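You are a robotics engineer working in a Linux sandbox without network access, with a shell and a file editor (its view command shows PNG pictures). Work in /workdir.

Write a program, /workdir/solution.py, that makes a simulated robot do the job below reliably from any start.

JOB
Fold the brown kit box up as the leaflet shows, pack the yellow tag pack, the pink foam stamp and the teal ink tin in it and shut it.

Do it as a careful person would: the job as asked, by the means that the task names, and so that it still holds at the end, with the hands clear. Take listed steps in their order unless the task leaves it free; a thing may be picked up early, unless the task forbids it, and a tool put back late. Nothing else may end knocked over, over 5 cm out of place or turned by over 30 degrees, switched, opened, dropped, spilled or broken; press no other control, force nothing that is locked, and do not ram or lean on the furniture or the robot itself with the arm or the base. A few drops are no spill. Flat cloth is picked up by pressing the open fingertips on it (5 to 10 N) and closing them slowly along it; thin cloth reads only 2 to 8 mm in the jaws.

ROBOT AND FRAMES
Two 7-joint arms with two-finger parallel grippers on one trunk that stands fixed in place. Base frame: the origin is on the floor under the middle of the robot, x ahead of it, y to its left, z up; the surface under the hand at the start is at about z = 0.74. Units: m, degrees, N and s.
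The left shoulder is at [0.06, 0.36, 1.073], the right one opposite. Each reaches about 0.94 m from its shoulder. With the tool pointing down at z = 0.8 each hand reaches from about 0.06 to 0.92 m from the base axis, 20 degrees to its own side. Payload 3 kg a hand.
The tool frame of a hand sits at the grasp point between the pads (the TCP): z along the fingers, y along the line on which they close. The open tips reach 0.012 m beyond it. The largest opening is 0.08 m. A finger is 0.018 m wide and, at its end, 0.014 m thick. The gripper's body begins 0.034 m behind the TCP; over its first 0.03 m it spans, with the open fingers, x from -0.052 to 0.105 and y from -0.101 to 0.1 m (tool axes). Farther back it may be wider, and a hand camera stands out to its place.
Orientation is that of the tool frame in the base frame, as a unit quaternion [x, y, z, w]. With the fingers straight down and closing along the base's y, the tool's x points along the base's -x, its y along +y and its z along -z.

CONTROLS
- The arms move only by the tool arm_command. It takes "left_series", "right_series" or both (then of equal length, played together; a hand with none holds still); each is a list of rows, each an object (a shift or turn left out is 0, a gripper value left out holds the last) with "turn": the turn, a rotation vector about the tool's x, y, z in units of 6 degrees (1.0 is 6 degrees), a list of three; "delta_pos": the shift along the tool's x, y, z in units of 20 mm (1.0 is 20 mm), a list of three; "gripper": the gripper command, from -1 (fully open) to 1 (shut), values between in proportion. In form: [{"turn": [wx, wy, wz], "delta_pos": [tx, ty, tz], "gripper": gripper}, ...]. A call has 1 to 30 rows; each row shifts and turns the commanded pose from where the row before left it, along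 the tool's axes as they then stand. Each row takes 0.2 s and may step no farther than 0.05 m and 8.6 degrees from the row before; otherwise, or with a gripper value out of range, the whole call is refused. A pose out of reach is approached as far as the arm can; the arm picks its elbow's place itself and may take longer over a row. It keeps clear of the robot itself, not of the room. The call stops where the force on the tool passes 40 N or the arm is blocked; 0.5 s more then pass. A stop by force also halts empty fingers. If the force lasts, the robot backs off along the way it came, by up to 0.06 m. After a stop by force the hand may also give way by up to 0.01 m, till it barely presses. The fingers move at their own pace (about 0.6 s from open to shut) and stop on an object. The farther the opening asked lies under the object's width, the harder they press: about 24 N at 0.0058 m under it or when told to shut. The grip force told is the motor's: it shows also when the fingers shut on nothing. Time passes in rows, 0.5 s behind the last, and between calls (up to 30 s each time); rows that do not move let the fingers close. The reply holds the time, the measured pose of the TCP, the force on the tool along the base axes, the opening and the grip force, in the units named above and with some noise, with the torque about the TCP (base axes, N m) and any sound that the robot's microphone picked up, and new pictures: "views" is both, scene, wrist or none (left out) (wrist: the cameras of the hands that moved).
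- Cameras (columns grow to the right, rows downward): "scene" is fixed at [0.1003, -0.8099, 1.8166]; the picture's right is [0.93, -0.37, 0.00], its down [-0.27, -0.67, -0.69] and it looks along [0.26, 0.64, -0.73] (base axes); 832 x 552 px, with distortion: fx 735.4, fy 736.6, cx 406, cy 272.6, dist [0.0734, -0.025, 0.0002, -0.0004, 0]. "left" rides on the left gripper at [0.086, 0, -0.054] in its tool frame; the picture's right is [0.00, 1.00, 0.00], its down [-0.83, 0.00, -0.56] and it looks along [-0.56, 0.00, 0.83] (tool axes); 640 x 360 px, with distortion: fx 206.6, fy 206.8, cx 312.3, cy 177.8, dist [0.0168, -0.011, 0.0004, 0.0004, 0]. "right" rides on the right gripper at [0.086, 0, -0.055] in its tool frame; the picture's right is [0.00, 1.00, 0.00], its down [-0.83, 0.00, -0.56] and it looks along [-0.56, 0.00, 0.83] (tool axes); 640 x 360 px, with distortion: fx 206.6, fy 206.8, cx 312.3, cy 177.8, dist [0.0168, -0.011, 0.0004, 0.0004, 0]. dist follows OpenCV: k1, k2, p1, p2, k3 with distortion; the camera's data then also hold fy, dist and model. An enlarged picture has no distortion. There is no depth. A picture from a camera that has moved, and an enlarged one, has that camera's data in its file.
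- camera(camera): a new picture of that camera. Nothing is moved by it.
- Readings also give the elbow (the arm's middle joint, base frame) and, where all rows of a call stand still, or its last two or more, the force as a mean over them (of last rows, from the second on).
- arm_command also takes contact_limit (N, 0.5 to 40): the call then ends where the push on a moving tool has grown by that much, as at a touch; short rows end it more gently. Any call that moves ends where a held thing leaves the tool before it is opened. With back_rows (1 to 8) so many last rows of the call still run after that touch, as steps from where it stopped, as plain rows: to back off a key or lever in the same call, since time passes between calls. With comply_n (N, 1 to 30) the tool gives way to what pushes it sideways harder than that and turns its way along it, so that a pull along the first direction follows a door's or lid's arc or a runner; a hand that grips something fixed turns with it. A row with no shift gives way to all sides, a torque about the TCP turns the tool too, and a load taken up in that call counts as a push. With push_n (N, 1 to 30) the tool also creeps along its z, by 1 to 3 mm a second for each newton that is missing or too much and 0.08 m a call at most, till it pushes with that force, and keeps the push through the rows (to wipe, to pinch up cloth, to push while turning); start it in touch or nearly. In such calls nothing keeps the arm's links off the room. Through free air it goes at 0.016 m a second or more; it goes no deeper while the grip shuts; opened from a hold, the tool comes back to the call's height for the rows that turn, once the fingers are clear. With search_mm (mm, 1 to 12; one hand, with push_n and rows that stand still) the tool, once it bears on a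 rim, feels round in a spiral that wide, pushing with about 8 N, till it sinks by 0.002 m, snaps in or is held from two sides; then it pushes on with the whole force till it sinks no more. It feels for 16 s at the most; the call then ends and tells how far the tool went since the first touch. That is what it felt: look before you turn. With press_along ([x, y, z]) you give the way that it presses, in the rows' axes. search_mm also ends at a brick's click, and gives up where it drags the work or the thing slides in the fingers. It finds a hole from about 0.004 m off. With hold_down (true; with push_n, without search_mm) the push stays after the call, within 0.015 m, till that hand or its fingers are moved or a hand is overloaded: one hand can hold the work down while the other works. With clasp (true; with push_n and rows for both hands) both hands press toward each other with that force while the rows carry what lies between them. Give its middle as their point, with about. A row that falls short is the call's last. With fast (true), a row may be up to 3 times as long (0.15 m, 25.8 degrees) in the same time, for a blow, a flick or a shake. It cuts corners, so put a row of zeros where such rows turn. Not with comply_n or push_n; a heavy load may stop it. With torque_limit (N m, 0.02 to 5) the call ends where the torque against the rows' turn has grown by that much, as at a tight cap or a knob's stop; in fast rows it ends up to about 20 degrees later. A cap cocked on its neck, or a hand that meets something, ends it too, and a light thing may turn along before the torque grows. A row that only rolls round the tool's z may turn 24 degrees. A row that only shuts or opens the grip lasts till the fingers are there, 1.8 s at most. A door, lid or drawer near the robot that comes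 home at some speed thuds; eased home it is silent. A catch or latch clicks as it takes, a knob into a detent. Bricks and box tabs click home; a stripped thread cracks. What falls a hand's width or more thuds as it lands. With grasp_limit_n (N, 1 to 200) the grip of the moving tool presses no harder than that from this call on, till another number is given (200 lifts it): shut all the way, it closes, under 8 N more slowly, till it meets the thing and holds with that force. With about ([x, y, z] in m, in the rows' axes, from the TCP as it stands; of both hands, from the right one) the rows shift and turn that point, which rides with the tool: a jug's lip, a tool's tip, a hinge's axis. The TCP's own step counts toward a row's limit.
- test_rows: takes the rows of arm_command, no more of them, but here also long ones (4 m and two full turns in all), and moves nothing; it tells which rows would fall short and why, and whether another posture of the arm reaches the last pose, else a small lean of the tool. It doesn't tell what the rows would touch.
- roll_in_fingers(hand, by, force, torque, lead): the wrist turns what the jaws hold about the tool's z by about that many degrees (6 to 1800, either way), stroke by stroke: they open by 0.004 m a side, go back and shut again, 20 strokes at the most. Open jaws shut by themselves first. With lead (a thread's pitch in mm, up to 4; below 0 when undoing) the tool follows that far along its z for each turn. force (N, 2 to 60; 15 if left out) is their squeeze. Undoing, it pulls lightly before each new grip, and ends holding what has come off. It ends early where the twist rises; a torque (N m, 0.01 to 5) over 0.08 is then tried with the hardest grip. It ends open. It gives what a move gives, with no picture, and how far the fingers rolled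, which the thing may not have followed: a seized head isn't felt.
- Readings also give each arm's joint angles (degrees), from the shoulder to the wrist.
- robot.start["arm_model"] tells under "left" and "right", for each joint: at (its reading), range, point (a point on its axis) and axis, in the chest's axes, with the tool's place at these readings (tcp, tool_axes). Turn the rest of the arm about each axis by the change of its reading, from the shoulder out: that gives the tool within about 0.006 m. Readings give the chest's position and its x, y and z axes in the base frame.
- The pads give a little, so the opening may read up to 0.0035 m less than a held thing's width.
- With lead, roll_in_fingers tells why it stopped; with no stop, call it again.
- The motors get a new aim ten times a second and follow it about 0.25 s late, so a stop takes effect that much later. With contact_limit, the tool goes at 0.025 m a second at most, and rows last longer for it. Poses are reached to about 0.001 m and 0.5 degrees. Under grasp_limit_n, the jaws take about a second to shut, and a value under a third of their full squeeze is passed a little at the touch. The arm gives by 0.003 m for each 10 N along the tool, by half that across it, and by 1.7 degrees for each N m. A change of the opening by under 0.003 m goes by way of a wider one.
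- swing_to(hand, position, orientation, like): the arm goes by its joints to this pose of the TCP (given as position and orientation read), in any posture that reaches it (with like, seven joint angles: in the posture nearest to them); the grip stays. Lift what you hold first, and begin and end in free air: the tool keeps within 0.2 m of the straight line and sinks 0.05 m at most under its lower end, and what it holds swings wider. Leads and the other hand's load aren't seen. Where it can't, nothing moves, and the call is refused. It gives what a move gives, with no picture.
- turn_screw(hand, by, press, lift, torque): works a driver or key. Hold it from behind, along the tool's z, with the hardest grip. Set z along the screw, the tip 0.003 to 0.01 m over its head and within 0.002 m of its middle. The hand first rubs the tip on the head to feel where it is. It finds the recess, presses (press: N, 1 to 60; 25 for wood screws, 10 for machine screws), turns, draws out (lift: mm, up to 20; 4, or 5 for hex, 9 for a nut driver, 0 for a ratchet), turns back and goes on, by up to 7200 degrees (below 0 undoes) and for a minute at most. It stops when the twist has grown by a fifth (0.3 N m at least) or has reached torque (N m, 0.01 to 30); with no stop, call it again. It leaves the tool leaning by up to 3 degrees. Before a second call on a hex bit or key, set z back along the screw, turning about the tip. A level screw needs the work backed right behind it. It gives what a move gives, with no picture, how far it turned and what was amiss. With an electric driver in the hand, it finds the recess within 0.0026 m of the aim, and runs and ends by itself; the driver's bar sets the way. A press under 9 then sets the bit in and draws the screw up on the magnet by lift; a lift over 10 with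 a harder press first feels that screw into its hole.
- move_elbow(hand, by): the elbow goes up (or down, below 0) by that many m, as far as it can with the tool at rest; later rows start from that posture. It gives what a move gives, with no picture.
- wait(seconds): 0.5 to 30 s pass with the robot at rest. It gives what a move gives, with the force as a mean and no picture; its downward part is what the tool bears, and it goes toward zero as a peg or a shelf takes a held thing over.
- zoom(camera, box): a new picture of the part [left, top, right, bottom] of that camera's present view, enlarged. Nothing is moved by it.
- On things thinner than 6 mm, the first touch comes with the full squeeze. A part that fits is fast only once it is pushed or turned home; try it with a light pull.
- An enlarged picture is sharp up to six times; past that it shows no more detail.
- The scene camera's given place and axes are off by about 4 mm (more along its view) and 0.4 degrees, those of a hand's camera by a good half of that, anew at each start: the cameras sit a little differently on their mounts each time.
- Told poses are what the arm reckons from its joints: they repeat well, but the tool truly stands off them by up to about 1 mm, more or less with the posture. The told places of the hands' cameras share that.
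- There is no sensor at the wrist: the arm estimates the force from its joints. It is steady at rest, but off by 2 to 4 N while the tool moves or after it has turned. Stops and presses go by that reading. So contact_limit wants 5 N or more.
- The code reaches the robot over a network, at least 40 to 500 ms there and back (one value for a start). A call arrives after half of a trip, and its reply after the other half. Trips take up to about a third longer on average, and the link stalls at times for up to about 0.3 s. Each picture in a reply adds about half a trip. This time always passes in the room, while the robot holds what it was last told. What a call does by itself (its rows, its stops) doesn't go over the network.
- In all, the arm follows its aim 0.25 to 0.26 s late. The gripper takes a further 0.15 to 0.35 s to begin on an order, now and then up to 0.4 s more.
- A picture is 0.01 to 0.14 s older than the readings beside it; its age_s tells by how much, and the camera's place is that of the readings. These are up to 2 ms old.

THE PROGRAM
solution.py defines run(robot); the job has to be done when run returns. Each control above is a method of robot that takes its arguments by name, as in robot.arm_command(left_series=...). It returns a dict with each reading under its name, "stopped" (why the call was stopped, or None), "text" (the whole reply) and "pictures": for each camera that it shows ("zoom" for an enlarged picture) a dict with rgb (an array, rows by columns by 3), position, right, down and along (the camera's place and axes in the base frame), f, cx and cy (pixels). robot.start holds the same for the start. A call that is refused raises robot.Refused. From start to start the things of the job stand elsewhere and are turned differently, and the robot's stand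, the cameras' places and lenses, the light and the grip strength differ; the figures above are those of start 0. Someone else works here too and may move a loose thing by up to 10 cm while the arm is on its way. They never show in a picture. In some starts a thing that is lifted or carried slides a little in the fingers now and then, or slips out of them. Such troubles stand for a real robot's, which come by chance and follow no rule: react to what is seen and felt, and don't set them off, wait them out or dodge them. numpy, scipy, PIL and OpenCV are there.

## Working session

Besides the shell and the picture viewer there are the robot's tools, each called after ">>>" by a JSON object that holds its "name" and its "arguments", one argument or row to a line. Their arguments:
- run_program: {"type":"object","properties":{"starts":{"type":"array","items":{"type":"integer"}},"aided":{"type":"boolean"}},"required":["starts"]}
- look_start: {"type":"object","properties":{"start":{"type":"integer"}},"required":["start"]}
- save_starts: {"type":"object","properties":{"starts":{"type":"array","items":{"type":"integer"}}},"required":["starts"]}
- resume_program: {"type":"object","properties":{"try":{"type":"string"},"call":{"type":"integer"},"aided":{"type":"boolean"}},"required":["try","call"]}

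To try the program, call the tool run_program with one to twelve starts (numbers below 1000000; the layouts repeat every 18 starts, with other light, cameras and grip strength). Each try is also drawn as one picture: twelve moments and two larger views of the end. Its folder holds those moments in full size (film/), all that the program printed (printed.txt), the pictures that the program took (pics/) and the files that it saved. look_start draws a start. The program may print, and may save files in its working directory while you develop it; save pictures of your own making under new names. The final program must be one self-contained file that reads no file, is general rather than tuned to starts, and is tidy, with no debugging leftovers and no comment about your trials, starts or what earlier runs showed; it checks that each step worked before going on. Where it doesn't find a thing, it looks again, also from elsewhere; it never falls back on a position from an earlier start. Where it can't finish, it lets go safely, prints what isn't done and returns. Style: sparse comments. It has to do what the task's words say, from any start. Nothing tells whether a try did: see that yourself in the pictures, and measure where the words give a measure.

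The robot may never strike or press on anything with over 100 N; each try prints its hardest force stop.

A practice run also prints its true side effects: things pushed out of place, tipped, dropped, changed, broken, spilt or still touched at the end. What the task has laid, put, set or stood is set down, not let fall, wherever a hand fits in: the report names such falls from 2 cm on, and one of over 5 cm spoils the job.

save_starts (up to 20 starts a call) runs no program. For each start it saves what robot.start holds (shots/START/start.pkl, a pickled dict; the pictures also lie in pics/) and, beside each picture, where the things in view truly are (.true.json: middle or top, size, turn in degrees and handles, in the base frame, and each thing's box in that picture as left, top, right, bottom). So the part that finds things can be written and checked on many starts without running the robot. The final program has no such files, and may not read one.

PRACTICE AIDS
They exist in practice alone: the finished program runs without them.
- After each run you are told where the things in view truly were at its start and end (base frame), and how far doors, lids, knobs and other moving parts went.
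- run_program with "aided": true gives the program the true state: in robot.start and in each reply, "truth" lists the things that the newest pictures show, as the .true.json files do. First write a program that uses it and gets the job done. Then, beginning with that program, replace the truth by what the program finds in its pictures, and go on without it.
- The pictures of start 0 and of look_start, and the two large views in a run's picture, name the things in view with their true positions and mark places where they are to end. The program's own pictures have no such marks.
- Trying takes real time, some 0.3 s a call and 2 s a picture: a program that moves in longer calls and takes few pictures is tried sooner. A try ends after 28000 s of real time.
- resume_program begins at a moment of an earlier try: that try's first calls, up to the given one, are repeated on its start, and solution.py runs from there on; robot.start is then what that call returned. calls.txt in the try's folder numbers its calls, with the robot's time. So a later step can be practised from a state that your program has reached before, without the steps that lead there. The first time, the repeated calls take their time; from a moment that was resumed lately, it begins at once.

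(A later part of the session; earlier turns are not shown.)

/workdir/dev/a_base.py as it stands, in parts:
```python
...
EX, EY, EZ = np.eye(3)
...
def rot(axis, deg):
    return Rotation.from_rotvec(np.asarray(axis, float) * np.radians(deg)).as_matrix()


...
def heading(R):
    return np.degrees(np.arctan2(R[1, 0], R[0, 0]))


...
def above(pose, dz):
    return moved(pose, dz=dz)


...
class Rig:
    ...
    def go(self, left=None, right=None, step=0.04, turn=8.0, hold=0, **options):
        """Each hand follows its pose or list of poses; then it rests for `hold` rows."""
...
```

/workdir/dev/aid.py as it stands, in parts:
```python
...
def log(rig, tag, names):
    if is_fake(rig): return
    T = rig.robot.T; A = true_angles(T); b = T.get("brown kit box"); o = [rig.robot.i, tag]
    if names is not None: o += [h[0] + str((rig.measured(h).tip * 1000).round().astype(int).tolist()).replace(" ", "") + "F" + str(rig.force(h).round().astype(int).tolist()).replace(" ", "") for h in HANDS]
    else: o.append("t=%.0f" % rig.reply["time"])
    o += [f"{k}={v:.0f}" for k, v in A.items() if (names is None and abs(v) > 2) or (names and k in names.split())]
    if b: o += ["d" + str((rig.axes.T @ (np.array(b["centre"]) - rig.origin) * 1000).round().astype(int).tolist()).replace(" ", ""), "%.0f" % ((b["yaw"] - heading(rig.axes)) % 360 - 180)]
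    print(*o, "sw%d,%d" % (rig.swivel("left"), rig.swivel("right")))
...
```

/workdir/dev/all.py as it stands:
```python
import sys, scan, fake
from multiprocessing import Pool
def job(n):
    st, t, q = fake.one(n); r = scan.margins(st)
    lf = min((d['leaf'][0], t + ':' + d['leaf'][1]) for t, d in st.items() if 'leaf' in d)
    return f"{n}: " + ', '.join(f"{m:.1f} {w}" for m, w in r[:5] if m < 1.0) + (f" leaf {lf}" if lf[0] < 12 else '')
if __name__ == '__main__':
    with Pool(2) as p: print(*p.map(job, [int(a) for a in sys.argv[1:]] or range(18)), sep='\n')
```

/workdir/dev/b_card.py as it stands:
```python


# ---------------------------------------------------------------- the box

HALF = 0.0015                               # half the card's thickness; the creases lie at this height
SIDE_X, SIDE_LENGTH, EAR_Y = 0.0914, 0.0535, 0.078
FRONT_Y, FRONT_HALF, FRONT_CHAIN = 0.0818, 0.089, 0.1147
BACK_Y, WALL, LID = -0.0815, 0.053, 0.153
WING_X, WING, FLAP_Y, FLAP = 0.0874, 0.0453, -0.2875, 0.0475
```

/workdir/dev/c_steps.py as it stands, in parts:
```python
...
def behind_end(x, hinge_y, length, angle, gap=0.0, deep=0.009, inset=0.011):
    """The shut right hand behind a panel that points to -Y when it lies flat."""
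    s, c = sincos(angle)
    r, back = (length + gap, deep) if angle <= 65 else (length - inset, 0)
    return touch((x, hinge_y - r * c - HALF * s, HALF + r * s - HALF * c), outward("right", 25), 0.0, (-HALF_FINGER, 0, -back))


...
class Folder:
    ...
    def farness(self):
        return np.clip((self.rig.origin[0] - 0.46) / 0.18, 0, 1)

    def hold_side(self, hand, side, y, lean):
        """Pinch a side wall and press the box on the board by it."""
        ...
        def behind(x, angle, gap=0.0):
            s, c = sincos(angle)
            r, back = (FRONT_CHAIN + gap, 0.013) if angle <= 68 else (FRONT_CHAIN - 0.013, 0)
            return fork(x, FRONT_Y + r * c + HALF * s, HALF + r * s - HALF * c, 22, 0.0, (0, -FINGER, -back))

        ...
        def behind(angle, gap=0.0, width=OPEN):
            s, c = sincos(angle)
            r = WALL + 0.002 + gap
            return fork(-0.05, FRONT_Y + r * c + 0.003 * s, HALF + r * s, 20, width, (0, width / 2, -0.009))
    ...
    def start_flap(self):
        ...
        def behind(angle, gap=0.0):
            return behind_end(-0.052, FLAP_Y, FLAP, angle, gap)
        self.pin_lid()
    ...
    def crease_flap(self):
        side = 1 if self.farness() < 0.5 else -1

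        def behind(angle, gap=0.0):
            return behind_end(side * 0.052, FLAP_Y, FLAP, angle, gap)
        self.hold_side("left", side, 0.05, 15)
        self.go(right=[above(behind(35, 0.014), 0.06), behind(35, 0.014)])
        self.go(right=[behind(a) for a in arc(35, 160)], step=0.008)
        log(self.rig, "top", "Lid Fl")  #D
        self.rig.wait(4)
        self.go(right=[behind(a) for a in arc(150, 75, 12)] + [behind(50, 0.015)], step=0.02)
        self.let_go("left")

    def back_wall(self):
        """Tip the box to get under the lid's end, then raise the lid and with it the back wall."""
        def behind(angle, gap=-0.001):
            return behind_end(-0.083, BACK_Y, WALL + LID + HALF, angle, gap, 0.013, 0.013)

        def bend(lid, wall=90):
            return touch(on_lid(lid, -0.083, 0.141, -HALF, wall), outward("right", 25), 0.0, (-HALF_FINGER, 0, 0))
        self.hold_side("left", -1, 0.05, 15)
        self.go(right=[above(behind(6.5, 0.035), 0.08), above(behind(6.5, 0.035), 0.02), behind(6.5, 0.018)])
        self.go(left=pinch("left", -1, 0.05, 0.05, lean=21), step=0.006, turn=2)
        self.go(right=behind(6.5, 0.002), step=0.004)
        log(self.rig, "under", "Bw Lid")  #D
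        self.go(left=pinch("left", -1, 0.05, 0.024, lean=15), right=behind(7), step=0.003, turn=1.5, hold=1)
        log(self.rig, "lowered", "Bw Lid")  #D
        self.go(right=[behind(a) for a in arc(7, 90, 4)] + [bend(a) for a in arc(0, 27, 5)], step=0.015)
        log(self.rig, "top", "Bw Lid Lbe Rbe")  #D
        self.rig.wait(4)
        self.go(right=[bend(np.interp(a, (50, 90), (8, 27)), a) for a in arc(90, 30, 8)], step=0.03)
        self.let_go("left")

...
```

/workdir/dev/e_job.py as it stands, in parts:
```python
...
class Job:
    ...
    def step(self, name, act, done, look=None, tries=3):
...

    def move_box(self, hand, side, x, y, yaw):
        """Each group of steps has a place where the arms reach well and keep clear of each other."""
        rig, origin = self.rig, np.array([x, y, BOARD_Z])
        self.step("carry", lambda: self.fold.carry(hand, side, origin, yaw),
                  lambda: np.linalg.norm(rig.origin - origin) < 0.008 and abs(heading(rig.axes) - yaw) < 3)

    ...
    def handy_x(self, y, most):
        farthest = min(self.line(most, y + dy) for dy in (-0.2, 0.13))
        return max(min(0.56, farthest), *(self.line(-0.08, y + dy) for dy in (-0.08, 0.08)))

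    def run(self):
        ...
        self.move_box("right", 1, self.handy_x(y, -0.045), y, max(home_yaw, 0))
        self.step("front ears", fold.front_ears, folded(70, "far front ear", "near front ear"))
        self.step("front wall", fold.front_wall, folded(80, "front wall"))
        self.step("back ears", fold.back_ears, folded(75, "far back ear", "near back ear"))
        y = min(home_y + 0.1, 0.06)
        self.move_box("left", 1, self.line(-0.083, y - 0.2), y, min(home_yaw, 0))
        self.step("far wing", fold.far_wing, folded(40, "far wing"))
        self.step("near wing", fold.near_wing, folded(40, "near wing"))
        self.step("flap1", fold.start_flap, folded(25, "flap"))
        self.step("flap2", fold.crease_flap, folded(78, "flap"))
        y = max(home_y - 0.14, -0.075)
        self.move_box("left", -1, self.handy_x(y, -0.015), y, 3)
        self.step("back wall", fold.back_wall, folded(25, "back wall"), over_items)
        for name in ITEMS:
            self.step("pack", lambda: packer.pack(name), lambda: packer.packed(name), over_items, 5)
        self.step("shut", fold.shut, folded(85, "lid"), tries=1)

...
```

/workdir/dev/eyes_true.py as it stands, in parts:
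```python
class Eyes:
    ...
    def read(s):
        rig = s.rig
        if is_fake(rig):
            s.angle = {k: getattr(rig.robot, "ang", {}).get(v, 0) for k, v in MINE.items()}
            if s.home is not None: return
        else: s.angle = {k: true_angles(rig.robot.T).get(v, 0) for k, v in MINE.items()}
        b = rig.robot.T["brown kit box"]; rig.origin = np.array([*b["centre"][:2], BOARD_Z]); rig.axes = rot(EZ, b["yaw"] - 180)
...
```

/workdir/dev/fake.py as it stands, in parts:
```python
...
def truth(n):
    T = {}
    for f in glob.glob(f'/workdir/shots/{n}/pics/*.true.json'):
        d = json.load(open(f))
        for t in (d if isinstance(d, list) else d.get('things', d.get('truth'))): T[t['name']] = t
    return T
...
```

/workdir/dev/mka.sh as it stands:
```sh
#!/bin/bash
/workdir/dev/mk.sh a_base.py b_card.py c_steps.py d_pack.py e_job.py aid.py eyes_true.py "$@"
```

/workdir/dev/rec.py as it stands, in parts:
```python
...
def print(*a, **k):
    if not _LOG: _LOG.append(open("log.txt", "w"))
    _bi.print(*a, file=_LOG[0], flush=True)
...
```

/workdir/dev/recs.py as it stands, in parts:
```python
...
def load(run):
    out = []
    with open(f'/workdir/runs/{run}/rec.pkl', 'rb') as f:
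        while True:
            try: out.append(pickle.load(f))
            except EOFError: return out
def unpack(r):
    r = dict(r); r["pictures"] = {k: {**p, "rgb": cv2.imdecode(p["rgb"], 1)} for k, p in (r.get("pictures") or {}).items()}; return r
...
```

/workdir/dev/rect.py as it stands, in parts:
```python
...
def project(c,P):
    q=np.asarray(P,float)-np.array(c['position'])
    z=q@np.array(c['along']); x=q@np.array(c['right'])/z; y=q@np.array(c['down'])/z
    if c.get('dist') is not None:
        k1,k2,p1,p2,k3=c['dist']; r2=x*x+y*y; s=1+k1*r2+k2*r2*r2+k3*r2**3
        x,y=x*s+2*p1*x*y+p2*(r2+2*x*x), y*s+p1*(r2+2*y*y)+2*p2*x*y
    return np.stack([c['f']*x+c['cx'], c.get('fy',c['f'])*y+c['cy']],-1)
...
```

>>> {"name": "run_program", "arguments": {
  "starts": [0,7,8,14,16],
  "aided": true
}}

```text
start 0: the program ran to its end; ended at 372 s after 195 calls; force stops 0; side effects: none; picture: runs/052_start0/film.png
truly, at the start (base frame, m): brown kit box middle [0.525, -0.04, 0.747], turned 177.0 degrees; yellow tag pack middle [0.67, 0.307, 0.755], turned -99.0 degrees; brown kit box inside top [0.525, -0.041, 0.749], turned 177.0 degrees; pink foam stamp middle [0.393, 0.192, 0.756], turned 125.0 degrees; teal ink tin middle [0.519, 0.41, 0.755], turned 104.0 degrees; leaflet middle [0.785, -0.076, 0.879], turned -93.0 degrees; brown kit box left side middle [0.643, -0.046, 0.747], turned to 0.0 degrees (shut 90.0, open 0.0); brown kit box left front ear middle [0.649, 0.061, 0.747], turned to -0.0 degrees (shut 90.0, open 0.0); black work board middle [0.614, -0.066, 0.743], turned -93.0 degrees; brown kit box front wall middle [0.531, 0.068, 0.747], turned to -0.0 degrees (shut 90.0, open 0.0); brown kit box wall top middle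 [0.533, 0.098, 0.747], turned to -0.0 degrees (shut 90.0, open 0.0); brown kit box left back ear middle [0.637, -0.154, 0.747], turned to 0.0 degrees (shut 90.0, open 0.0); brown kit box inner wall middle [0.535, 0.128, 0.747], turned to 0.0 degrees (shut 90.0, open 0.0); brown kit box back wall middle [0.519, -0.148, 0.747], turned to -0.0 degrees (shut 90.0, open 0.0); brown kit box right side middle [0.407, -0.033, 0.747], turned to 0.0 degrees (shut 90.0, open 0.0); brown kit box right front ear middle [0.414, 0.074, 0.747], turned to -0.0 degrees (shut 90.0, open 0.0)
truly, at the end (base frame, m): brown kit box middle [0.457, 0.054, 0.747], turned 172.0 degrees; yellow tag pack middle [0.67, 0.307, 0.755], turned -99.0 degrees; brown kit box inside top [0.457, 0.052, 0.749], turned 172.0 degrees; pink foam stamp middle [0.41, 0.237, 0.756], turned 87.0 degrees; teal ink tin middle [0.52, 0.411, 0.755], turned 104.0 degrees; brown kit box wall top middle [0.468, 0.132, 0.801], turned to 85.3 degrees (shut 90.0, open 0.0); brown kit box lid flap middle [0.413, -0.247, 0.762], turned to 40.5 degrees (shut 90.0, open 0.0); brown kit box inner wall middle [0.468, 0.128, 0.775], turned to 93.9 degrees (shut 90.0, open 0.0); brown kit box left side middle [0.548, 0.041, 0.774], turned to 90.0 degrees (shut 90.0, open 0.0); brown kit box front wall middle [0.469, 0.135, 0.774], turned to 89.5 degrees (shut 90.0, open 0.0); brown kit box lid middle [0.427, -0.155, 0.748], turned to -0.0 degrees (shut 90.0, open 0.0); brown kit box left back ear middle [0.508, -0.031, 0.774], turned to 93.0 degrees (shut 90.0, open 0.0); brown kit box left lid wing middle [0.525, -0.173, 0.764], turned to 51.7 degrees (shut 90.0, open 0.0); brown kit box right front ear middle [0.406, 0.141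, 0.775], turned to 89.6 degrees (shut 90.0, open 0.0); brown kit box right side middle [0.366, 0.067, 0.774], turned to 89.0 degrees (shut 90.0, open 0.0); brown kit box right back ear middle [0.384, -0.015, 0.775], turned to 89.4 degrees (shut 90.0, open 0.0)
truly, parts that move: brown kit box left side turns from 90 (shut) to 0 (open) degrees: 0 at the start, 0 to 145 on the way, 90 at the end; brown kit box left front ear turns from 90 (shut) to 0 (open) degrees: -0 at the start, -24.1 to 142.8 on the way, 89.6 at the end; brown kit box front wall turns from 90 (shut) to 0 (open) degrees: -0 at the start, -0.3 to 90.6 on the way, 89.5 at the end; brown kit box wall top turns from 90 (shut) to 0 (open) degrees: -0 at the start, -0.1 to 97.6 on the way, 85.3 at the end; brown kit box left back ear turns from 90 (shut) to 0 (open) degrees: 0 at the start, -24 to 161.7 on the way, 93 at the end; brown kit box inner wall turns from 90 (shut) to 0 (open) degrees: 0 at the start, 0 to 109.4 on the way, 93.9 at the end; brown kit box back wall turns from 90 (shut) to 0 (open) degrees: -0 at the start, -0.2 to 1.6 on the way, 0 at the end; brown kit box right side turns from 90 (shut) to 0 (open) degrees: 0 at the start, -4.6 to 147.3 on the way, 89 at the end
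FAILED Hitch('right hand out of reach, approached as far as the arm can: row 6 (row 6: joint 5, 6 at its end (1 is at the shoulder); short by 0.018 m and 2.0 degrees)')
END flap1> call 195 Ls=90 Rs=89 Lfe=90 Rfe=90 Fw=90 Wt=85 Iw=94 Lbe=93 Rbe=89 Bw=0 Lid=-0 Lw=52 Rw=54 Fl=40 box=[0.457, 0.054] yaw=172.0

start 7: the program ran to its end; ended at 334 s after 163 calls; force stops 0; side effects: none; picture: runs/052_start7/film.png
truly, at the start (base frame, m): brown kit box middle [0.548, 0.038, 0.747], turned 174.0 degrees; yellow tag pack middle [0.679, 0.365, 0.755], turned 26.0 degrees; brown kit box inside top [0.548, 0.036, 0.749], turned 174.0 degrees; pink foam stamp middle [0.484, 0.347, 0.756], turned -72.0 degrees; teal ink tin middle [0.612, 0.276, 0.756], turned 67.0 degrees; brown kit box inner wall middle [0.565, 0.205, 0.747], turned to -0.0 degrees (shut 90.0, open 0.0); brown kit box wall top middle [0.562, 0.176, 0.747], turned to -0.0 degrees (shut 90.0, open 0.0); brown kit box right front ear middle [0.442, 0.157, 0.747], turned to -0.0 degrees (shut 90.0, open 0.0); brown kit box back wall middle [0.537, -0.07, 0.747], turned to -0.0 degrees (shut 90.0, open 0.0); brown kit box right back ear middle [0.419, -0.057, 0.747], turned to 0.0 degrees (shut 90.0, open 0.0); brown kit box right lid wing middle [0.419, -0.164, 0.747], turned to 0.0 degrees (shut 90.0, open 0.0); brown kit box lid middle [0.526, -0.172, 0.747], turned to 0.0 degrees (shut 90.0, open 0.0); brown kit box front wall middle [0.559, 0.146, 0.747], turned to -0.0 degrees (shut 90.0, open 0.0); brown kit box right side middle [0.43, 0.05, 0.747], turned to 0.0 degrees (shut 90.0, open 0.0); brown kit box left back ear middle [0.654, -0.081, 0.747], turned to 0.0 degrees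 (shut 90.0, open 0.0); brown kit box left lid wing middle [0.633, -0.186, 0.747], turned to 0.0 degrees (shut 90.0, open 0.0)
truly, at the end (base frame, m): brown kit box middle [0.46, 0.059, 0.747], turned 172.0 degrees; yellow tag pack middle [0.679, 0.365, 0.755], turned 26.0 degrees; brown kit box inside top [0.46, 0.057, 0.749], turned 172.0 degrees; pink foam stamp middle [0.484, 0.347, 0.756], turned -72.0 degrees; teal ink tin middle [0.612, 0.276, 0.756], turned 67.0 degrees; brown kit box wall top middle [0.471, 0.137, 0.801], turned to 86.6 degrees (shut 90.0, open 0.0); brown kit box lid flap middle [0.418, -0.243, 0.762], turned to 40.2 degrees (shut 90.0, open 0.0); brown kit box inner wall middle [0.471, 0.133, 0.775], turned to 92.6 degrees (shut 90.0, open 0.0); brown kit box left side middle [0.551, 0.046, 0.774], turned to 89.9 degrees (shut 90.0, open 0.0); brown kit box front wall middle [0.472, 0.14, 0.774], turned to 89.5 degrees (shut 90.0, open 0.0); brown kit box left front ear middle [0.533, 0.128, 0.774], turned to 89.6 degrees (shut 90.0, open 0.0); brown kit box lid middle [0.431, -0.15, 0.747], turned to -0.0 degrees (shut 90.0, open 0.0); brown kit box left back ear middle [0.511, -0.026, 0.774], turned to 92.3 degrees (shut 90.0, open 0.0); brown kit box left lid wing middle [0.53, -0.167, 0.763], turned to 49.6 degrees (shut 90.0, open 0.0); brown kit box right front ear middle [0.409, 0.145, 0.774], turned to 89.6 degrees (shut 90.0, open 0.0); brown kit box right side middle [0.37, 0.072, 0.774], turned to 89.5 degrees (shut 90.0, open 0.0)
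truly, parts that move: brown kit box inner wall turns from 90 (shut) to 0 (open) degrees: -0 at the start, -0 to 109.9 on the way, 92.6 at the end; brown kit box wall top turns from 90 (shut) to 0 (open) degrees: -0 at the start, -0 to 97.6 on the way, 86.6 at the end; brown kit box right front ear turns from 90 (shut) to 0 (open) degrees: -0 at the start, -35.5 to 146.8 on the way, 89.6 at the end; brown kit box back wall turns from 90 (shut) to 0 (open) degrees: -0 at the start, -0.2 to 1.7 on the way, 0 at the end; brown kit box right back ear turns from 90 (shut) to 0 (open) degrees: 0 at the start, -35.5 to 159 on the way, 91.8 at the end; brown kit box right lid wing turns from 90 (shut) to 0 (open) degrees: 0 at the start, -2 to 97.4 on the way, 56.1 at the end; brown kit box lid turns from 90 (shut) to 0 (open) degrees: 0 at the start, -0.3 to 1.4 on the way, -0 at the end; brown kit box front wall turns from 90 (shut) to 0 (open) degrees: -0 at the start, -0 to 90.6 on the way, 89.5 at the end
FAILED Hitch('right hand out of reach, approached as far as the arm can: row 6 (row 6: joint 5, 6 at its end (1 is at the shoulder); short by 0.013 m and 2.0 degrees)')
END flap1> call 163 Ls=90 Rs=90 Lfe=90 Rfe=90 Fw=90 Wt=87 Iw=93 Lbe=92 Rbe=92 Bw=0 Lid=-0 Lw=50 Rw=56 Fl=40 box=[0.46, 0.059] yaw=172.0

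start 8: the program ran to its end; ended at 576 s after 308 calls; force stops 0; side effects: none; picture: runs/052_start8/film.png
truly, at the start (base frame, m): brown kit box middle [0.654, -0.009, 0.747], turned -170.0 degrees; yellow tag pack middle [0.696, 0.382, 0.755], turned -174.0 degrees; brown kit box inside top [0.654, -0.011, 0.749], turned -170.0 degrees; pink foam stamp middle [0.467, 0.268, 0.756], turned -74.0 degrees; teal ink tin middle [0.473, 0.146, 0.756], turned -2.0 degrees; brown kit box inner wall middle [0.626, 0.156, 0.747], turned to -0.0 degrees (shut 90.0, open 0.0); brown kit box right back ear middle [0.556, -0.135, 0.747], turned to 0.0 degrees (shut 90.0, open 0.0); brown kit box wall top middle [0.631, 0.127, 0.747], turned to -0.0 degrees (shut 90.0, open 0.0); brown kit box right side middle [0.538, -0.029, 0.747], turned to 0.0 degrees (shut 90.0, open 0.0); brown kit box right front ear middle [0.52, 0.077, 0.747], turned to -0.0 degrees (shut 90.0, open 0.0); brown kit box right lid wing middle [0.584, -0.239, 0.747], turned to 0.0 degrees (shut 90.0, open 0.0); brown kit box back wall middle [0.672, -0.116, 0.747], turned to -0.0 degrees (shut 90.0, open 0.0); brown kit box front wall middle [0.636, 0.098, 0.747], turned to -0.0 degrees (shut 90.0, open 0.0); brown kit box lid middle [0.689, -0.217, 0.747], turned to 0.0 degrees (shut 90.0, open 0.0); brown kit box left front ear middle [0.753, 0.117, 0.747], turned to -0.0 degrees (shut 90.0, open 0.0); black work board middle [0.746, -0.016, 0.743], turned -80.0 degrees
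truly, at the end (base frame, m): brown kit box wall top middle [0.595, 0.008, 0.801], turned to 82.9 degrees (shut 90.0, open 0.0); brown kit box front wall middle [0.595, 0.012, 0.774], turned to 89.5 degrees (shut 90.0, open 0.0); brown kit box inner wall middle [0.596, 0.005, 0.775], turned to 96.3 degrees (shut 90.0, open 0.0); brown kit box lid middle [0.602, -0.074, 0.797], turned to 92.0 degrees (shut 90.0, open 0.0); brown kit box back wall middle [0.608, -0.151, 0.774], turned to 90.5 degrees (shut 90.0, open 0.0); brown kit box right side middle [0.51, -0.077, 0.774], turned to 89.8 degrees (shut 90.0, open 0.0); brown kit box left side middle [0.693, -0.063, 0.774], turned to 89.6 degrees (shut 90.0, open 0.0); black work board middle [0.747, -0.016, 0.743], turned -80.0 degrees; leaflet middle [0.916, 0.013, 0.879], turned -80.0 degrees
truly, parts that move: brown kit box inner wall turns from 90 (shut) to 0 (open) degrees: -0 at the start, -0 to 109.2 on the way, 96.3 at the end; brown kit box right back ear turns from 90 (shut) to 0 (open) degrees: 0 at the start, -27.9 to 159.8 on the way, 92.2 at the end; brown kit box wall top turns from 90 (shut) to 0 (open) degrees: -0 at the start, -0 to 97.6 on the way, 82.9 at the end; brown kit box right side turns from 90 (shut) to 0 (open) degrees: 0 at the start, -4.3 to 146.8 on the way, 89.8 at the end; brown kit box right front ear turns from 90 (shut) to 0 (open) degrees: -0 at the start, -27.9 to 148.5 on the way, 89.6 at the end; brown kit box right lid wing turns from 90 (shut) to 0 (open) degrees: 0 at the start, -5.8 to 111.6 on the way, 88 at the end; brown kit box back wall turns from 90 (shut) to 0 (open) degrees: -0 at the start, -5.2 to 90.5 on the way, 90.5 at the end; brown kit box front wall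 turns from 90 (shut) to 0 (open) degrees: -0 at the start, -0 to 90.6 on the way, 89.5 at the end
END shut> call 308 Ls=90 Rs=90 Lfe=90 Rfe=90 Fw=90 Wt=83 Iw=96 Lbe=92 Rbe=92 Bw=90 Lid=92 Lw=88 Rw=88 Fl=92 box=[0.601, -0.07] yaw=-176.0

start 14: the program ran to its end; ended at 550 s after 282 calls; force stops 0; side effects: none; picture: runs/052_start14/film.png
truly, at the start (base frame, m): brown kit box middle [0.689, 0.049, 0.747], turned -177.0 degrees; yellow tag pack middle [0.684, 0.384, 0.755], turned 67.0 degrees; brown kit box inside top [0.689, 0.048, 0.749], turned -177.0 degrees; pink foam stamp middle [0.622, 0.469, 0.756], turned 36.0 degrees; teal ink tin middle [0.804, 0.265, 0.756], turned 174.0 degrees; brown kit box right side middle [0.571, 0.044, 0.747], turned to 0.0 degrees (shut 90.0, open 0.0); brown kit box right back ear middle [0.576, -0.064, 0.747], turned to 0.0 degrees (shut 90.0, open 0.0); brown kit box right front ear middle [0.566, 0.151, 0.747], turned to -0.0 degrees (shut 90.0, open 0.0); brown kit box back wall middle [0.694, -0.059, 0.747], turned to -0.0 degrees (shut 90.0, open 0.0); brown kit box right lid wing middle [0.592, -0.17, 0.747], turned to 0.0 degrees (shut 90.0, open 0.0); brown kit box front wall middle [0.684, 0.158, 0.747], turned to -0.0 degrees (shut 90.0, open 0.0); brown kit box wall top middle [0.683, 0.187, 0.747], turned to -0.0 degrees (shut 90.0, open 0.0); brown kit box lid middle [0.699, -0.162, 0.747], turned to 0.0 degrees (shut 90.0, open 0.0); brown kit box inner wall middle [0.681, 0.217, 0.747], turned to -0.0 degrees (shut 90.0, open 0.0); black work board middle [0.78, 0.032, 0.743], turned -87.0 degrees; brown kit box left side middle [0.807, 0.055, 0.747], turned to 0.0 degrees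 (shut 90.0, open 0.0)
truly, at the end (base frame, m): brown kit box wall top middle [0.614, 0.005, 0.801], turned to 82.2 degrees (shut 90.0, open 0.0); brown kit box front wall middle [0.614, 0.008, 0.774], turned to 89.5 degrees (shut 90.0, open 0.0); brown kit box inner wall middle [0.614, 0.001, 0.775], turned to 97.0 degrees (shut 90.0, open 0.0); brown kit box lid middle [0.621, -0.078, 0.797], turned to 92.0 degrees (shut 90.0, open 0.0); brown kit box back wall middle [0.629, -0.154, 0.774], turned to 90.5 degrees (shut 90.0, open 0.0); brown kit box right side middle [0.53, -0.082, 0.774], turned to 90.0 degrees (shut 90.0, open 0.0); brown kit box left side middle [0.712, -0.065, 0.774], turned to 89.8 degrees (shut 90.0, open 0.0); black work board middle [0.78, 0.032, 0.743], turned -87.0 degrees; leaflet middle [0.952, 0.04, 0.879], turned -87.0 degrees
truly, parts that move: brown kit box right side turns from 90 (shut) to 0 (open) degrees: 0 at the start, -4.2 to 145.6 on the way, 90 at the end; brown kit box right back ear turns from 90 (shut) to 0 (open) degrees: 0 at the start, -25.7 to 157.8 on the way, 90.9 at the end; brown kit box right front ear turns from 90 (shut) to 0 (open) degrees: -0 at the start, -25.8 to 148.5 on the way, 89.6 at the end; brown kit box back wall turns from 90 (shut) to 0 (open) degrees: -0 at the start, -5.2 to 90.5 on the way, 90.5 at the end; brown kit box right lid wing turns from 90 (shut) to 0 (open) degrees: 0 at the start, -6.9 to 112.4 on the way, 88.1 at the end; brown kit box front wall turns from 90 (shut) to 0 (open) degrees: -0 at the start, -0 to 90.7 on the way, 89.5 at the end; brown kit box wall top turns from 90 (shut) to 0 (open) degrees: -0 at the start, -0 to 97.8 on the way, 82.2 at the end; brown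 kit box lid turns from 90 (shut) to 0 (open) degrees: 0 at the start, -3.2 to 92 on the way, 92 at the end
END shut> call 282 Ls=90 Rs=90 Lfe=90 Rfe=90 Fw=90 Wt=82 Iw=97 Lbe=92 Rbe=91 Bw=90 Lid=92 Lw=88 Rw=88 Fl=91 box=[0.621, -0.073] yaw=-175.0

start 16: the program ran to its end; ended at 559 s after 299 calls; force stops 0; side effects: none; picture: runs/052_start16/film.png
truly, at the start (base frame, m): brown kit box middle [0.727, -0.003, 0.747], turned 175.0 degrees; yellow tag pack middle [0.752, 0.246, 0.755], turned 129.0 degrees; brown kit box inside top [0.727, -0.005, 0.749], turned 175.0 degrees; pink foam stamp middle [0.803, 0.447, 0.754], turned -89.0 degrees; teal ink tin middle [0.703, 0.45, 0.754], turned 126.0 degrees; brown kit box right side middle [0.609, 0.007, 0.747], turned to 0.0 degrees (shut 90.0, open 0.0); brown kit box right back ear middle [0.6, -0.1, 0.747], turned to 0.0 degrees (shut 90.0, open 0.0); brown kit box back wall middle [0.717, -0.111, 0.747], turned to -0.0 degrees (shut 90.0, open 0.0); brown kit box right front ear middle [0.619, 0.114, 0.747], turned to -0.0 degrees (shut 90.0, open 0.0); brown kit box right lid wing middle [0.6, -0.207, 0.747], turned to 0.0 degrees (shut 90.0, open 0.0); brown kit box front wall middle [0.737, 0.104, 0.747], turned to -0.0 degrees (shut 90.0, open 0.0); brown kit box lid middle [0.708, -0.214, 0.747], turned to 0.0 degrees (shut 90.0, open 0.0); black work board middle [0.815, -0.033, 0.743], turned -95.0 degrees; brown kit box wall top middle [0.74, 0.134, 0.747], turned to -0.0 degrees (shut 90.0, open 0.0); brown kit box left side middle [0.845, -0.014, 0.747], turned to 0.0 degrees (shut 90.0, open 0.0); brown kit box left back ear middle [0.835, -0.121, 0.747], turned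 to 0.0 degrees (shut 90.0, open 0.0)
truly, at the end (base frame, m): brown kit box wall top middle [0.643, 0.007, 0.801], turned to 80.5 degrees (shut 90.0, open 0.0); brown kit box front wall middle [0.643, 0.01, 0.774], turned to 89.5 degrees (shut 90.0, open 0.0); brown kit box inner wall middle [0.643, 0.003, 0.776], turned to 98.7 degrees (shut 90.0, open 0.0); brown kit box lid middle [0.649, -0.076, 0.797], turned to 92.0 degrees (shut 90.0, open 0.0); brown kit box back wall middle [0.655, -0.153, 0.774], turned to 90.5 degrees (shut 90.0, open 0.0); brown kit box right side middle [0.558, -0.078, 0.774], turned to 90.0 degrees (shut 90.0, open 0.0); brown kit box left side middle [0.74, -0.065, 0.774], turned to 89.7 degrees (shut 90.0, open 0.0); black work board middle [0.815, -0.033, 0.743], turned -95.0 degrees; leaflet middle [0.986, -0.049, 0.879], turned -95.0 degrees
truly, parts that move: brown kit box right side turns from 90 (shut) to 0 (open) degrees: 0 at the start, -3.6 to 144.9 on the way, 90 at the end; brown kit box right back ear turns from 90 (shut) to 0 (open) degrees: 0 at the start, -23.8 to 157.5 on the way, 90.9 at the end; brown kit box back wall turns from 90 (shut) to 0 (open) degrees: -0 at the start, -4.7 to 90.5 on the way, 90.5 at the end; brown kit box right front ear turns from 90 (shut) to 0 (open) degrees: -0 at the start, -23.8 to 147.3 on the way, 89.6 at the end; brown kit box right lid wing turns from 90 (shut) to 0 (open) degrees: 0 at the start, -3 to 109.8 on the way, 88.1 at the end; brown kit box front wall turns from 90 (shut) to 0 (open) degrees: -0 at the start, -0 to 90.7 on the way, 89.5 at the end; brown kit box lid turns from 90 (shut) to 0 (open) degrees: 0 at the start, -3.2 to 92 on the way, 92 at the end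; brown kit box wall top turns from 90 (shut) to 0 (open) degrees: -0 at the start, -0.1 to 97.6 on the way, 80.5 at the end
END shut> call 299 Ls=90 Rs=90 Lfe=90 Rfe=90 Fw=90 Wt=80 Iw=99 Lbe=92 Rbe=91 Bw=90 Lid=92 Lw=88 Rw=88 Fl=90 box=[0.649, -0.072] yaw=-176.0
```

```bash
cd /workdir/dev; python3 - <<'EOF'
s = open('c_steps.py').read()
s = s.replace('''        side = 1 if self.farness() < 0.5 else -1

''', '').replace("behind_end(side * 0.052, FLAP_Y", "behind_end(-0.052, FLAP_Y").replace('''        self.hold_side("left", side, 0.05, 15)
        self.go(right=[above(behind(35''', '''        self.hold_side("left", -1, 0.05, 15)
        self.go(right=[above(behind(35''')
open('c_steps.py', 'w').write(s)
s = open('e_job.py').read()
s = s.replace('''        self.step("flap1"''', '''        self.move_box("left", -1, self.handy_x(y, -0.015), y, 0, 0.025)
        self.step("flap1"''')
s = s.replace("def move_box(self, hand, side, x, y, yaw):", "def move_box(self, hand, side, x, y, yaw, near=0.008):").replace("origin) < 0.008 and abs(heading(rig.axes) - yaw) < 3)", "origin) < near and abs(heading(rig.axes) - yaw) < 4)")
open('e_job.py', 'w').write(s)
EOF
./mka.sh; python3 all.py 0 2 7 13
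cat > views.py <<'EOF'
import sys; from recs import *
E = load(sys.argv[1]); S = [(i, e) for i, e in enumerate(E) if len(e[2].get('pictures') or {}) >= 2]
print([(i, e[3]) for i, e in S])
rows = []
for k in map(int, sys.argv[2:]):
    P = unpack(S[k][1][2])['pictures']; rows.append(np.hstack([P[c]['rgb'] for c in ('left', 'right')]))
cv2.imwrite('/tmp/s.png', np.vstack(rows)[..., ::-1])
EOF
python3 views.py 052_start8 1 4 6 8
```

```text
0: 0.4 pack:wall, 0.7 backea:rq4 leaf (7, 'back ears:rbody')
2: 0.6 pack:wall, 0.7 pack:lq4, 0.7 backea:rq4, 0.9 backwa:arm leaf (3, 'pack:lbody')
7: 0.9 backea:rq4 leaf (9, 'shove:rblock')
13:  leaf (9, 'shove:rblock')
[(0, None), (4, None), (20, 'park>'), (29, 'shove>'), (40, 'far side>'), (49, 'near side>'), (63, 'carry>'), (83, 'front ears>'), (111, 'front wall>'), (129, 'back ears>'), (141, 'carry>'), (155, 'far wing>'), (166, 'near wing>'), (183, 'flap1>'), (197, 'flap2>'), (209, 'carry>'), (226, 'back wall>'), (242, 'pack>'), (258, 'pack>'), (270, 'pack>'), (286, 'pack>'), (308, 'shut>')]
```

View /tmp/s.png

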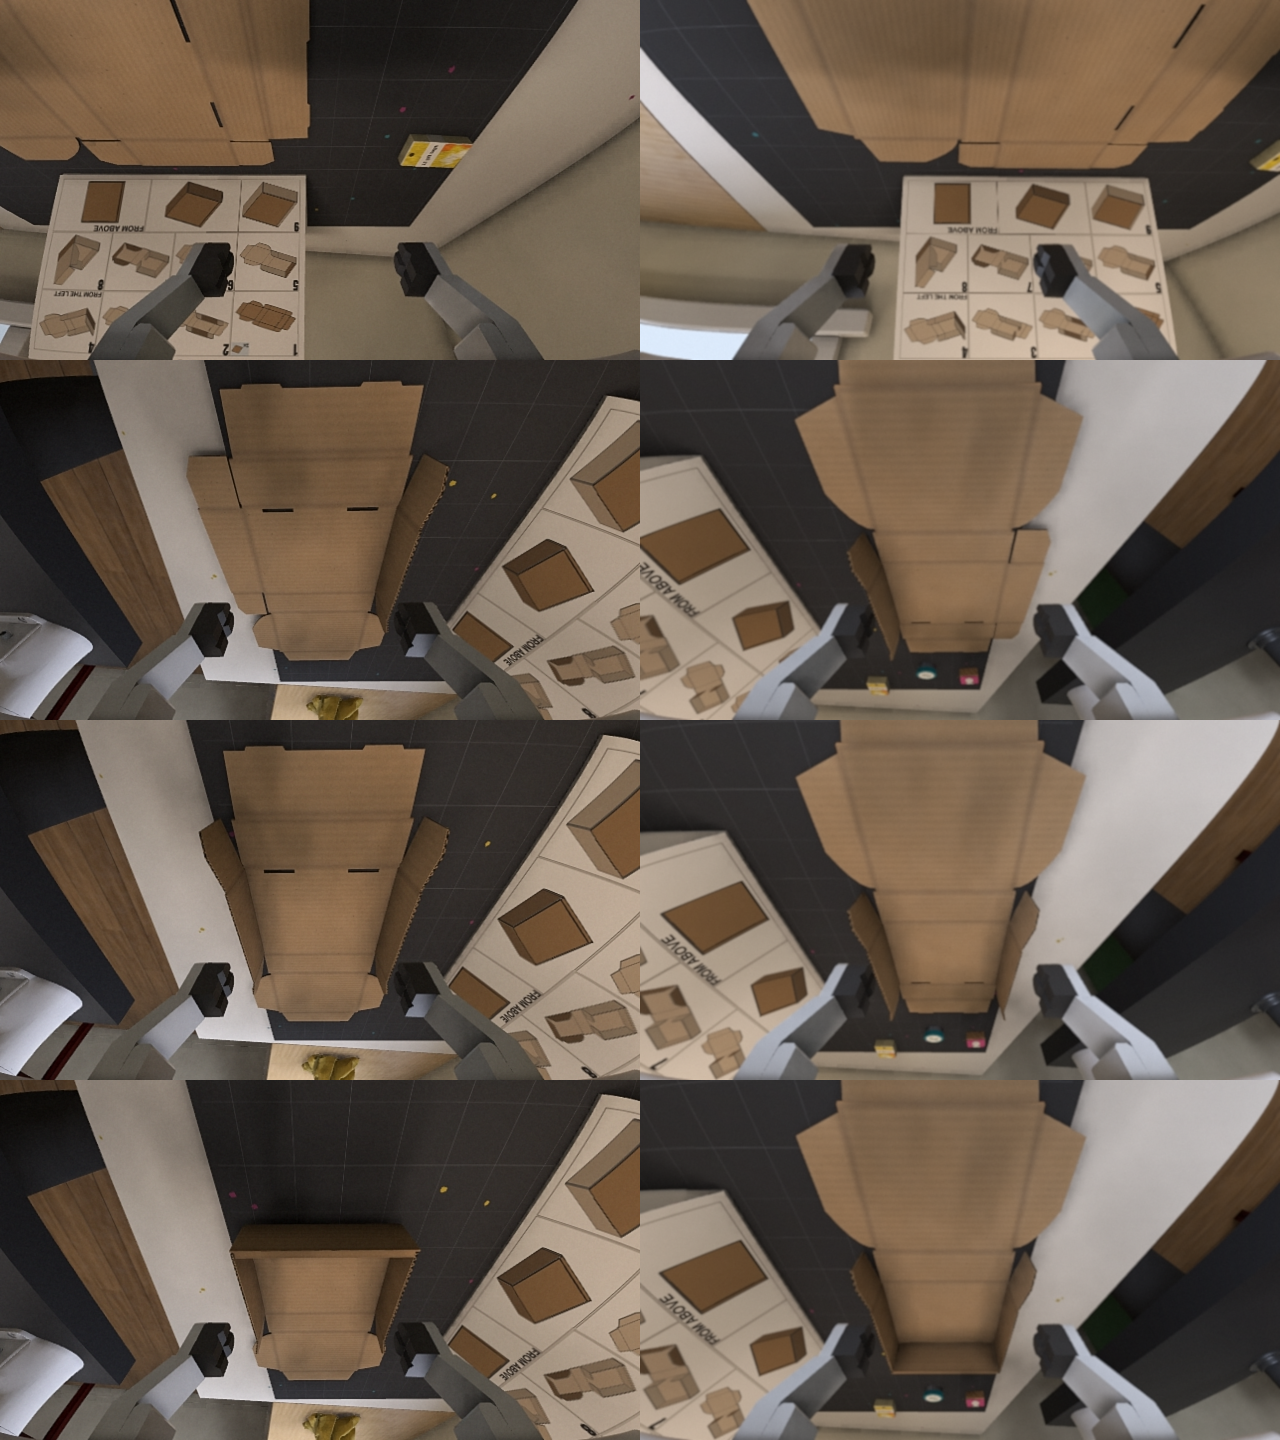

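```bash
cd /workdir/dev; python3 views.py 052_start8 7 14 18 21 > /dev/null
```

```text
(no output)
```

View /tmp/s.png

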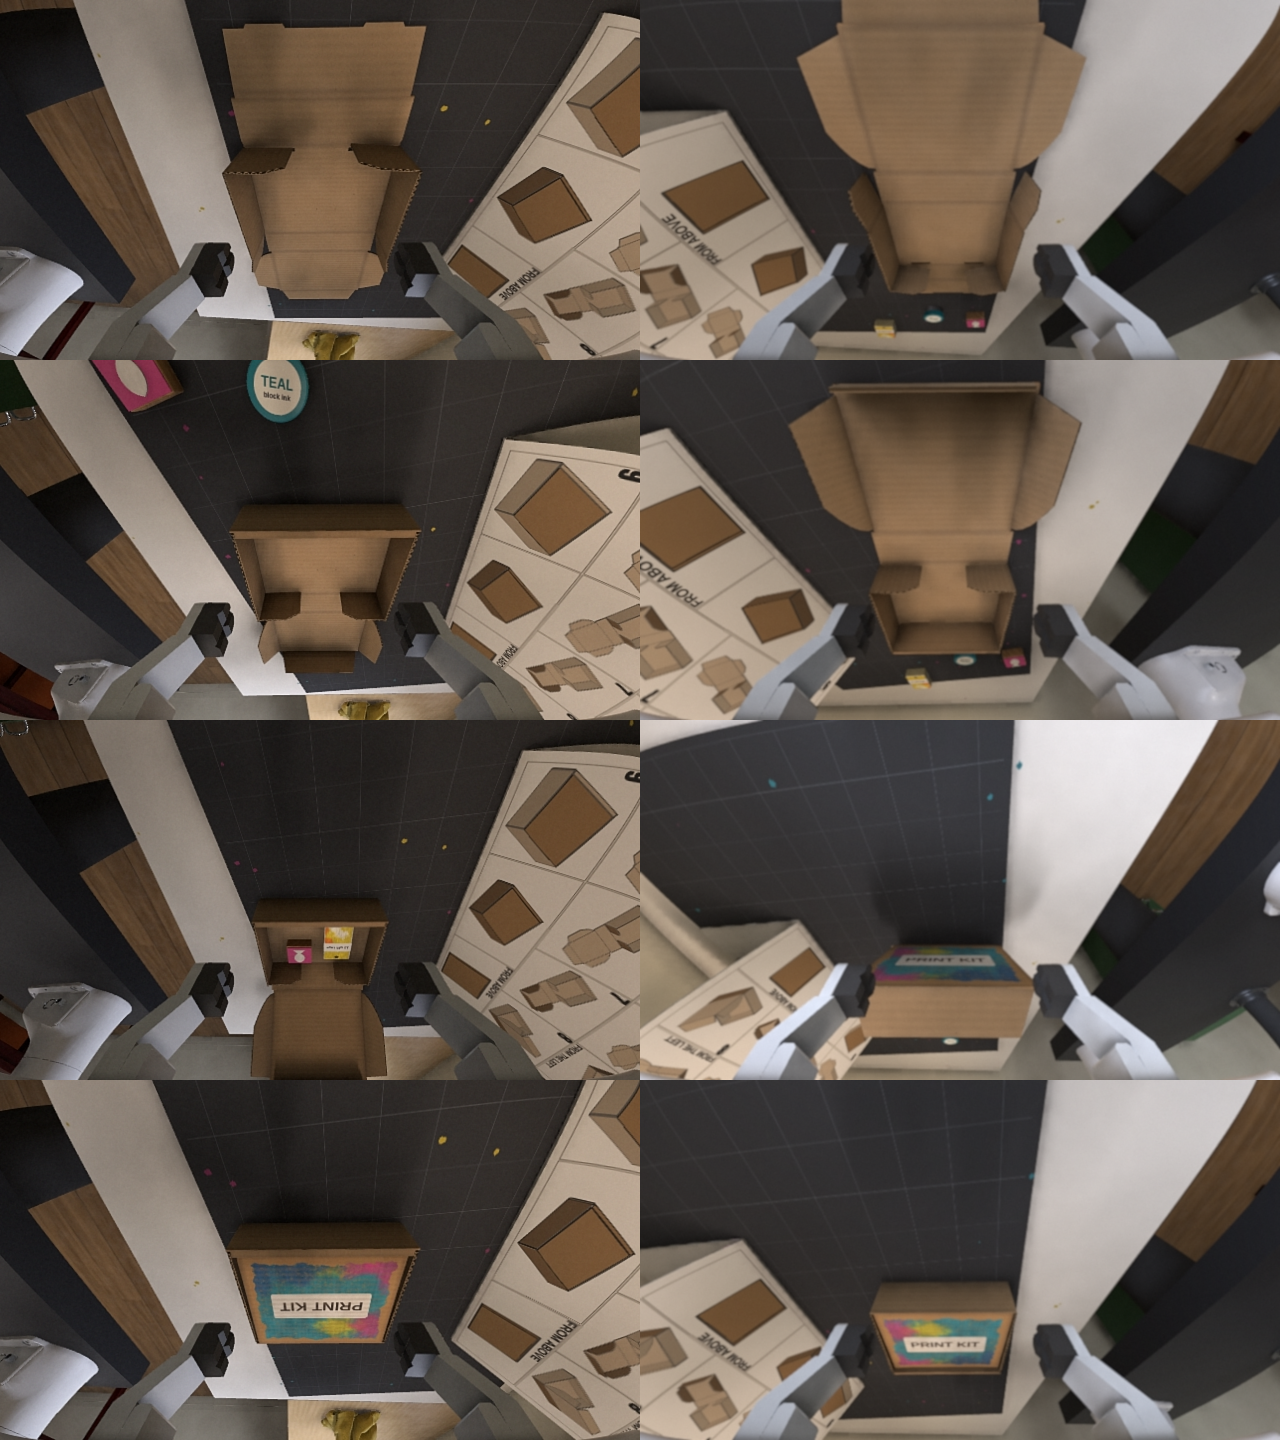

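```bash
cd /workdir/dev; cat > t.py <<'EOF'
import pickle, numpy as np, cv2, sys
from rect import project; from fake import truth; from lib0 import rot, EZ
np.set_printoptions(precision=2, suppress=True, linewidth=200)
print([k for k in pickle.load(open('/workdir/shots/0/start.pkl','rb'))['pictures']['left']])
for n in range(18):
    S = pickle.load(open(f'/workdir/shots/{n}/start.pkl', 'rb')); T = truth(n); b = T['brown kit box']; B = rot(EZ, b['yaw'] - 180); c = np.array([*b['centre'][:2], .746]); o = f'{n}'
    for cam in ('right',):
        P = S['pictures'][cam]
        for name, pts in (('card', [(x, y, .003) for x in np.linspace(-.08, .08, 9) for y in np.linspace(-.27, .05, 20)]), ('board', [(x, y, 0) for x in (-.17, -.16, .155) for y in np.linspace(-.35, .15, 30)]),
                          ('table', [(x, y, -.006) for x in (-.195, -.205) for y in np.linspace(-.35, .15, 30)])):
            uv = project(P, np.array(pts) @ B.T + c).round().astype(int); ok = (uv[:, 0] > 0) & (uv[:, 0] < 639) & (uv[:, 1] > 0) & (uv[:, 1] < 240)
            if ok.sum() < 5: o += f' {name} -'; continue
            px = P['rgb'][uv[ok, 1], uv[ok, 0]].astype(float); m = np.median(px, 0)
            o += f' {name} {m[1]:.0f} rb{np.log((m[0]+4)/(m[2]+4)):.2f} rg{np.log((m[0]+4)/(m[1]+4)):.2f}' + (f' sd{np.std(np.log((px[:,0]+4)/(px[:,2]+4))):.2f}' if name == 'board' else '')
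    print(o, np.round(B.T @ (np.array(S['right_position']) - c), 2), np.round(B.T @ (np.array(S['left_position']) - c), 2))
EOF
python3 t.py
```

```text
['position', 'right', 'down', 'along', 'f', 'cx', 'cy', 'fy', 'dist', 'model', 'age_s', 'rgb']
0 card 97 rb0.46 rg0.20 board 46 rb-0.05 rg-0.01 sd0.19 table 86 rb0.48 rg0.18 [0.1  0.04 0.24] [-0.16  0.38  0.27]
1 card 120 rb0.50 rg0.21 board 40 rb0.00 rg0.02 sd0.06 table 159 rb0.10 rg0.05 [-0.06 -0.15  0.27] [-0.13  0.33  0.29]
2 card 111 rb0.38 rg0.16 board 39 rb-0.12 rg-0.02 sd0.05 table - [-0.04 -0.02  0.29] [-0.11  0.36  0.34]
3 card 110 rb0.34 rg0.15 board 40 rb-0.11 rg0.00 sd0.08 table 164 rb-0.05 rg-0.01 [-0.2   0.    0.32] [-0.01  0.4   0.27]
4 card 81 rb0.54 rg0.23 board 31 rb0.06 rg0.06 sd0.02 table - [ 0.03 -0.04  0.25] [-0.14  0.36  0.32]
5 card 126 rb0.41 rg0.19 board 51 rb-0.07 rg0.02 sd0.04 table - [-0.02 -0.05  0.29] [-0.01  0.4   0.3 ]
6 card 104 rb0.50 rg0.22 board 36 rb0.00 rg0.05 sd0.06 table 166 rb0.05 rg0.03 [-0.06  0.02  0.24] [-0.1   0.36  0.25]
7 card 95 rb0.56 rg0.22 board 26 rb0.07 rg0.03 sd0.06 table 120 rb0.16 rg0.05 [-0.06 -0.13  0.31] [-0.1   0.31  0.25]
8 card 111 rb0.55 rg0.25 board 43 rb0.09 rg0.04 sd0.16 table 152 rb0.09 rg0.05 [-0.13 -0.09  0.34] [-0.08  0.38  0.23]
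9 card 122 rb0.47 rg0.17 board 43 rb0.01 rg0.01 sd0.05 table - [-0.04 -0.07  0.29] [-0.13  0.45  0.27]
10 card 101 rb0.40 rg0.15 board 38 rb-0.09 rg-0.02 sd0.04 table - [ 0.03 -0.06  0.25] [-0.07  0.5   0.27]
11 card 114 rb0.47 rg0.17 board 46 rb-0.04 rg0.00 sd0.04 table - [ 0.   -0.07  0.3 ] [-0.05  0.41  0.3 ]
12 card 102 rb0.54 rg0.23 board 38 rb0.07 rg0.05 sd0.04 table - [-0.04 -0.11  0.26] [-0.18  0.44  0.31]
13 card 129 rb0.59 rg0.24 board 46 rb0.13 rg0.10 sd0.05 table 150 rb0.20 rg0.09 [-0.13 -0.03  0.34] [-0.17  0.34  0.34]
14 card 142 rb0.46 rg0.18 board 52 rb-0.03 rg0.00 sd0.05 table 182 rb0.07 rg0.03 [-0.16 -0.02  0.26] [-0.21  0.36  0.34]
15 card 113 rb0.50 rg0.20 board 45 rb-0.02 rg0.00 sd0.07 table 194 rb0.01 rg0.01 [-0.04 -0.07  0.31] [-0.14  0.38  0.26]
16 card 106 rb0.55 rg0.24 board 35 rb0.11 rg0.09 sd0.07 table 128 rb0.15 rg0.07 [-0.11 -0.05  0.26] [-0.22  0.4   0.3 ]
17 card 83 rb0.47 rg0.20 board 33 rb-0.04 rg0.01 sd0.04 table - [ 0.07 -0.14  0.32] [-0.02  0.45  0.27]
```

```bash
cd /workdir/dev; python3 rect.py | sed 's/[()]//g; s/, /,/g' | fold -w 3000 | head -5; python3 -c "
from PIL import Image; im=Image.open('/tmp/s.png'); im.resize((im.width*2//3, im.height*2//3)).save('/tmp/s.png')"
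```

```text
[-68.0,-335.9,72.7,-335.5,76.9,-322.2,84.6,-291.4,90.2,-290.4,90.2,-284.4,91.3,-283.4,125.2,-270.1,125.9,-232.3,135.0,-228.4,135.0,-193.1,126.6,-175.9,117.2,-161.2,107.7,-151.1,99.3,-145.5,90.9,-143.7,90.2,-143.0,90.2,-138.1,94.4,-136.7,94.1,-83.9,95.5,-80.7,97.9,-81.1,98.3,-140.2,135.4,-140.2,136.8,-138.8,145.9,-120.3,145.5,-81.8,147.3,-80.7,148.0,-54.1,147.6,68.7,144.8,69.4,140.6,74.7,133.3,72.2,127.3,74.0,124.2,77.5,123.5,112.5,124.2,113.5,123.8,127.5,124.9,137.3,99.3,137.7,98.3,137.0,97.9,77.8,94.8,77.8,94.8,82.0,96.2,86.2,96.2,134.2,92.7,134.2,91.6,135.2,89.5,188.8,88.5,192.3,71.3,192.3,69.2,195.1,39.1,195.4,35.6,192.3,-30.2,192.3,-32.6,195.4,-62.7,195.4,-65.5,192.3,-82.7,192.6,-83.4,191.6,-85.5,159.7,-86.2,134.9,-90.4,134.5,-90.7,91.5,-90.4,85.5,-89.0,81.3,-90.4,77.5,-92.8,78.2,-92.5,137.0,-93.2,137.7,-130.3,137.7,-140.4,117.7,-140.4,78.2,-142.2,77.1,-142.5,-80.4,-140.4,-82.1,-140.8,-120.3,-130.6,-140.2,-93.2,-140.2,-93.2,-81.8,-92.5,-80.7,-90.7,-80.7,-89.0,-84.2,-89.3,-137.4,-85.5,-138.5,-85.5,-143.0,-86.5,-144.1,-93.9,-145.5,-102.6,-151.1,-112.4,-161.6,-120.8,-174.5,-130.3,-193.4,-130.3,-265.9,-128.9,-267.3,-87.9,-283.0,-86.2,-284.4,-86.2,-290.0,-84.8,-291.4,-81.3,-291.1,-79.9,-292.1,-70.4,-329.9]
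[34.6,72.2,34.6,76.1,35.3,76.8,71.3,76.8,72.0,76.1,72.0,72.2,71.3,71.5,35.3,71.5]
[-66.6,72.2,-66.2,76.8,-29.1,76.4,-29.5,71.5,-65.9,71.5]
```

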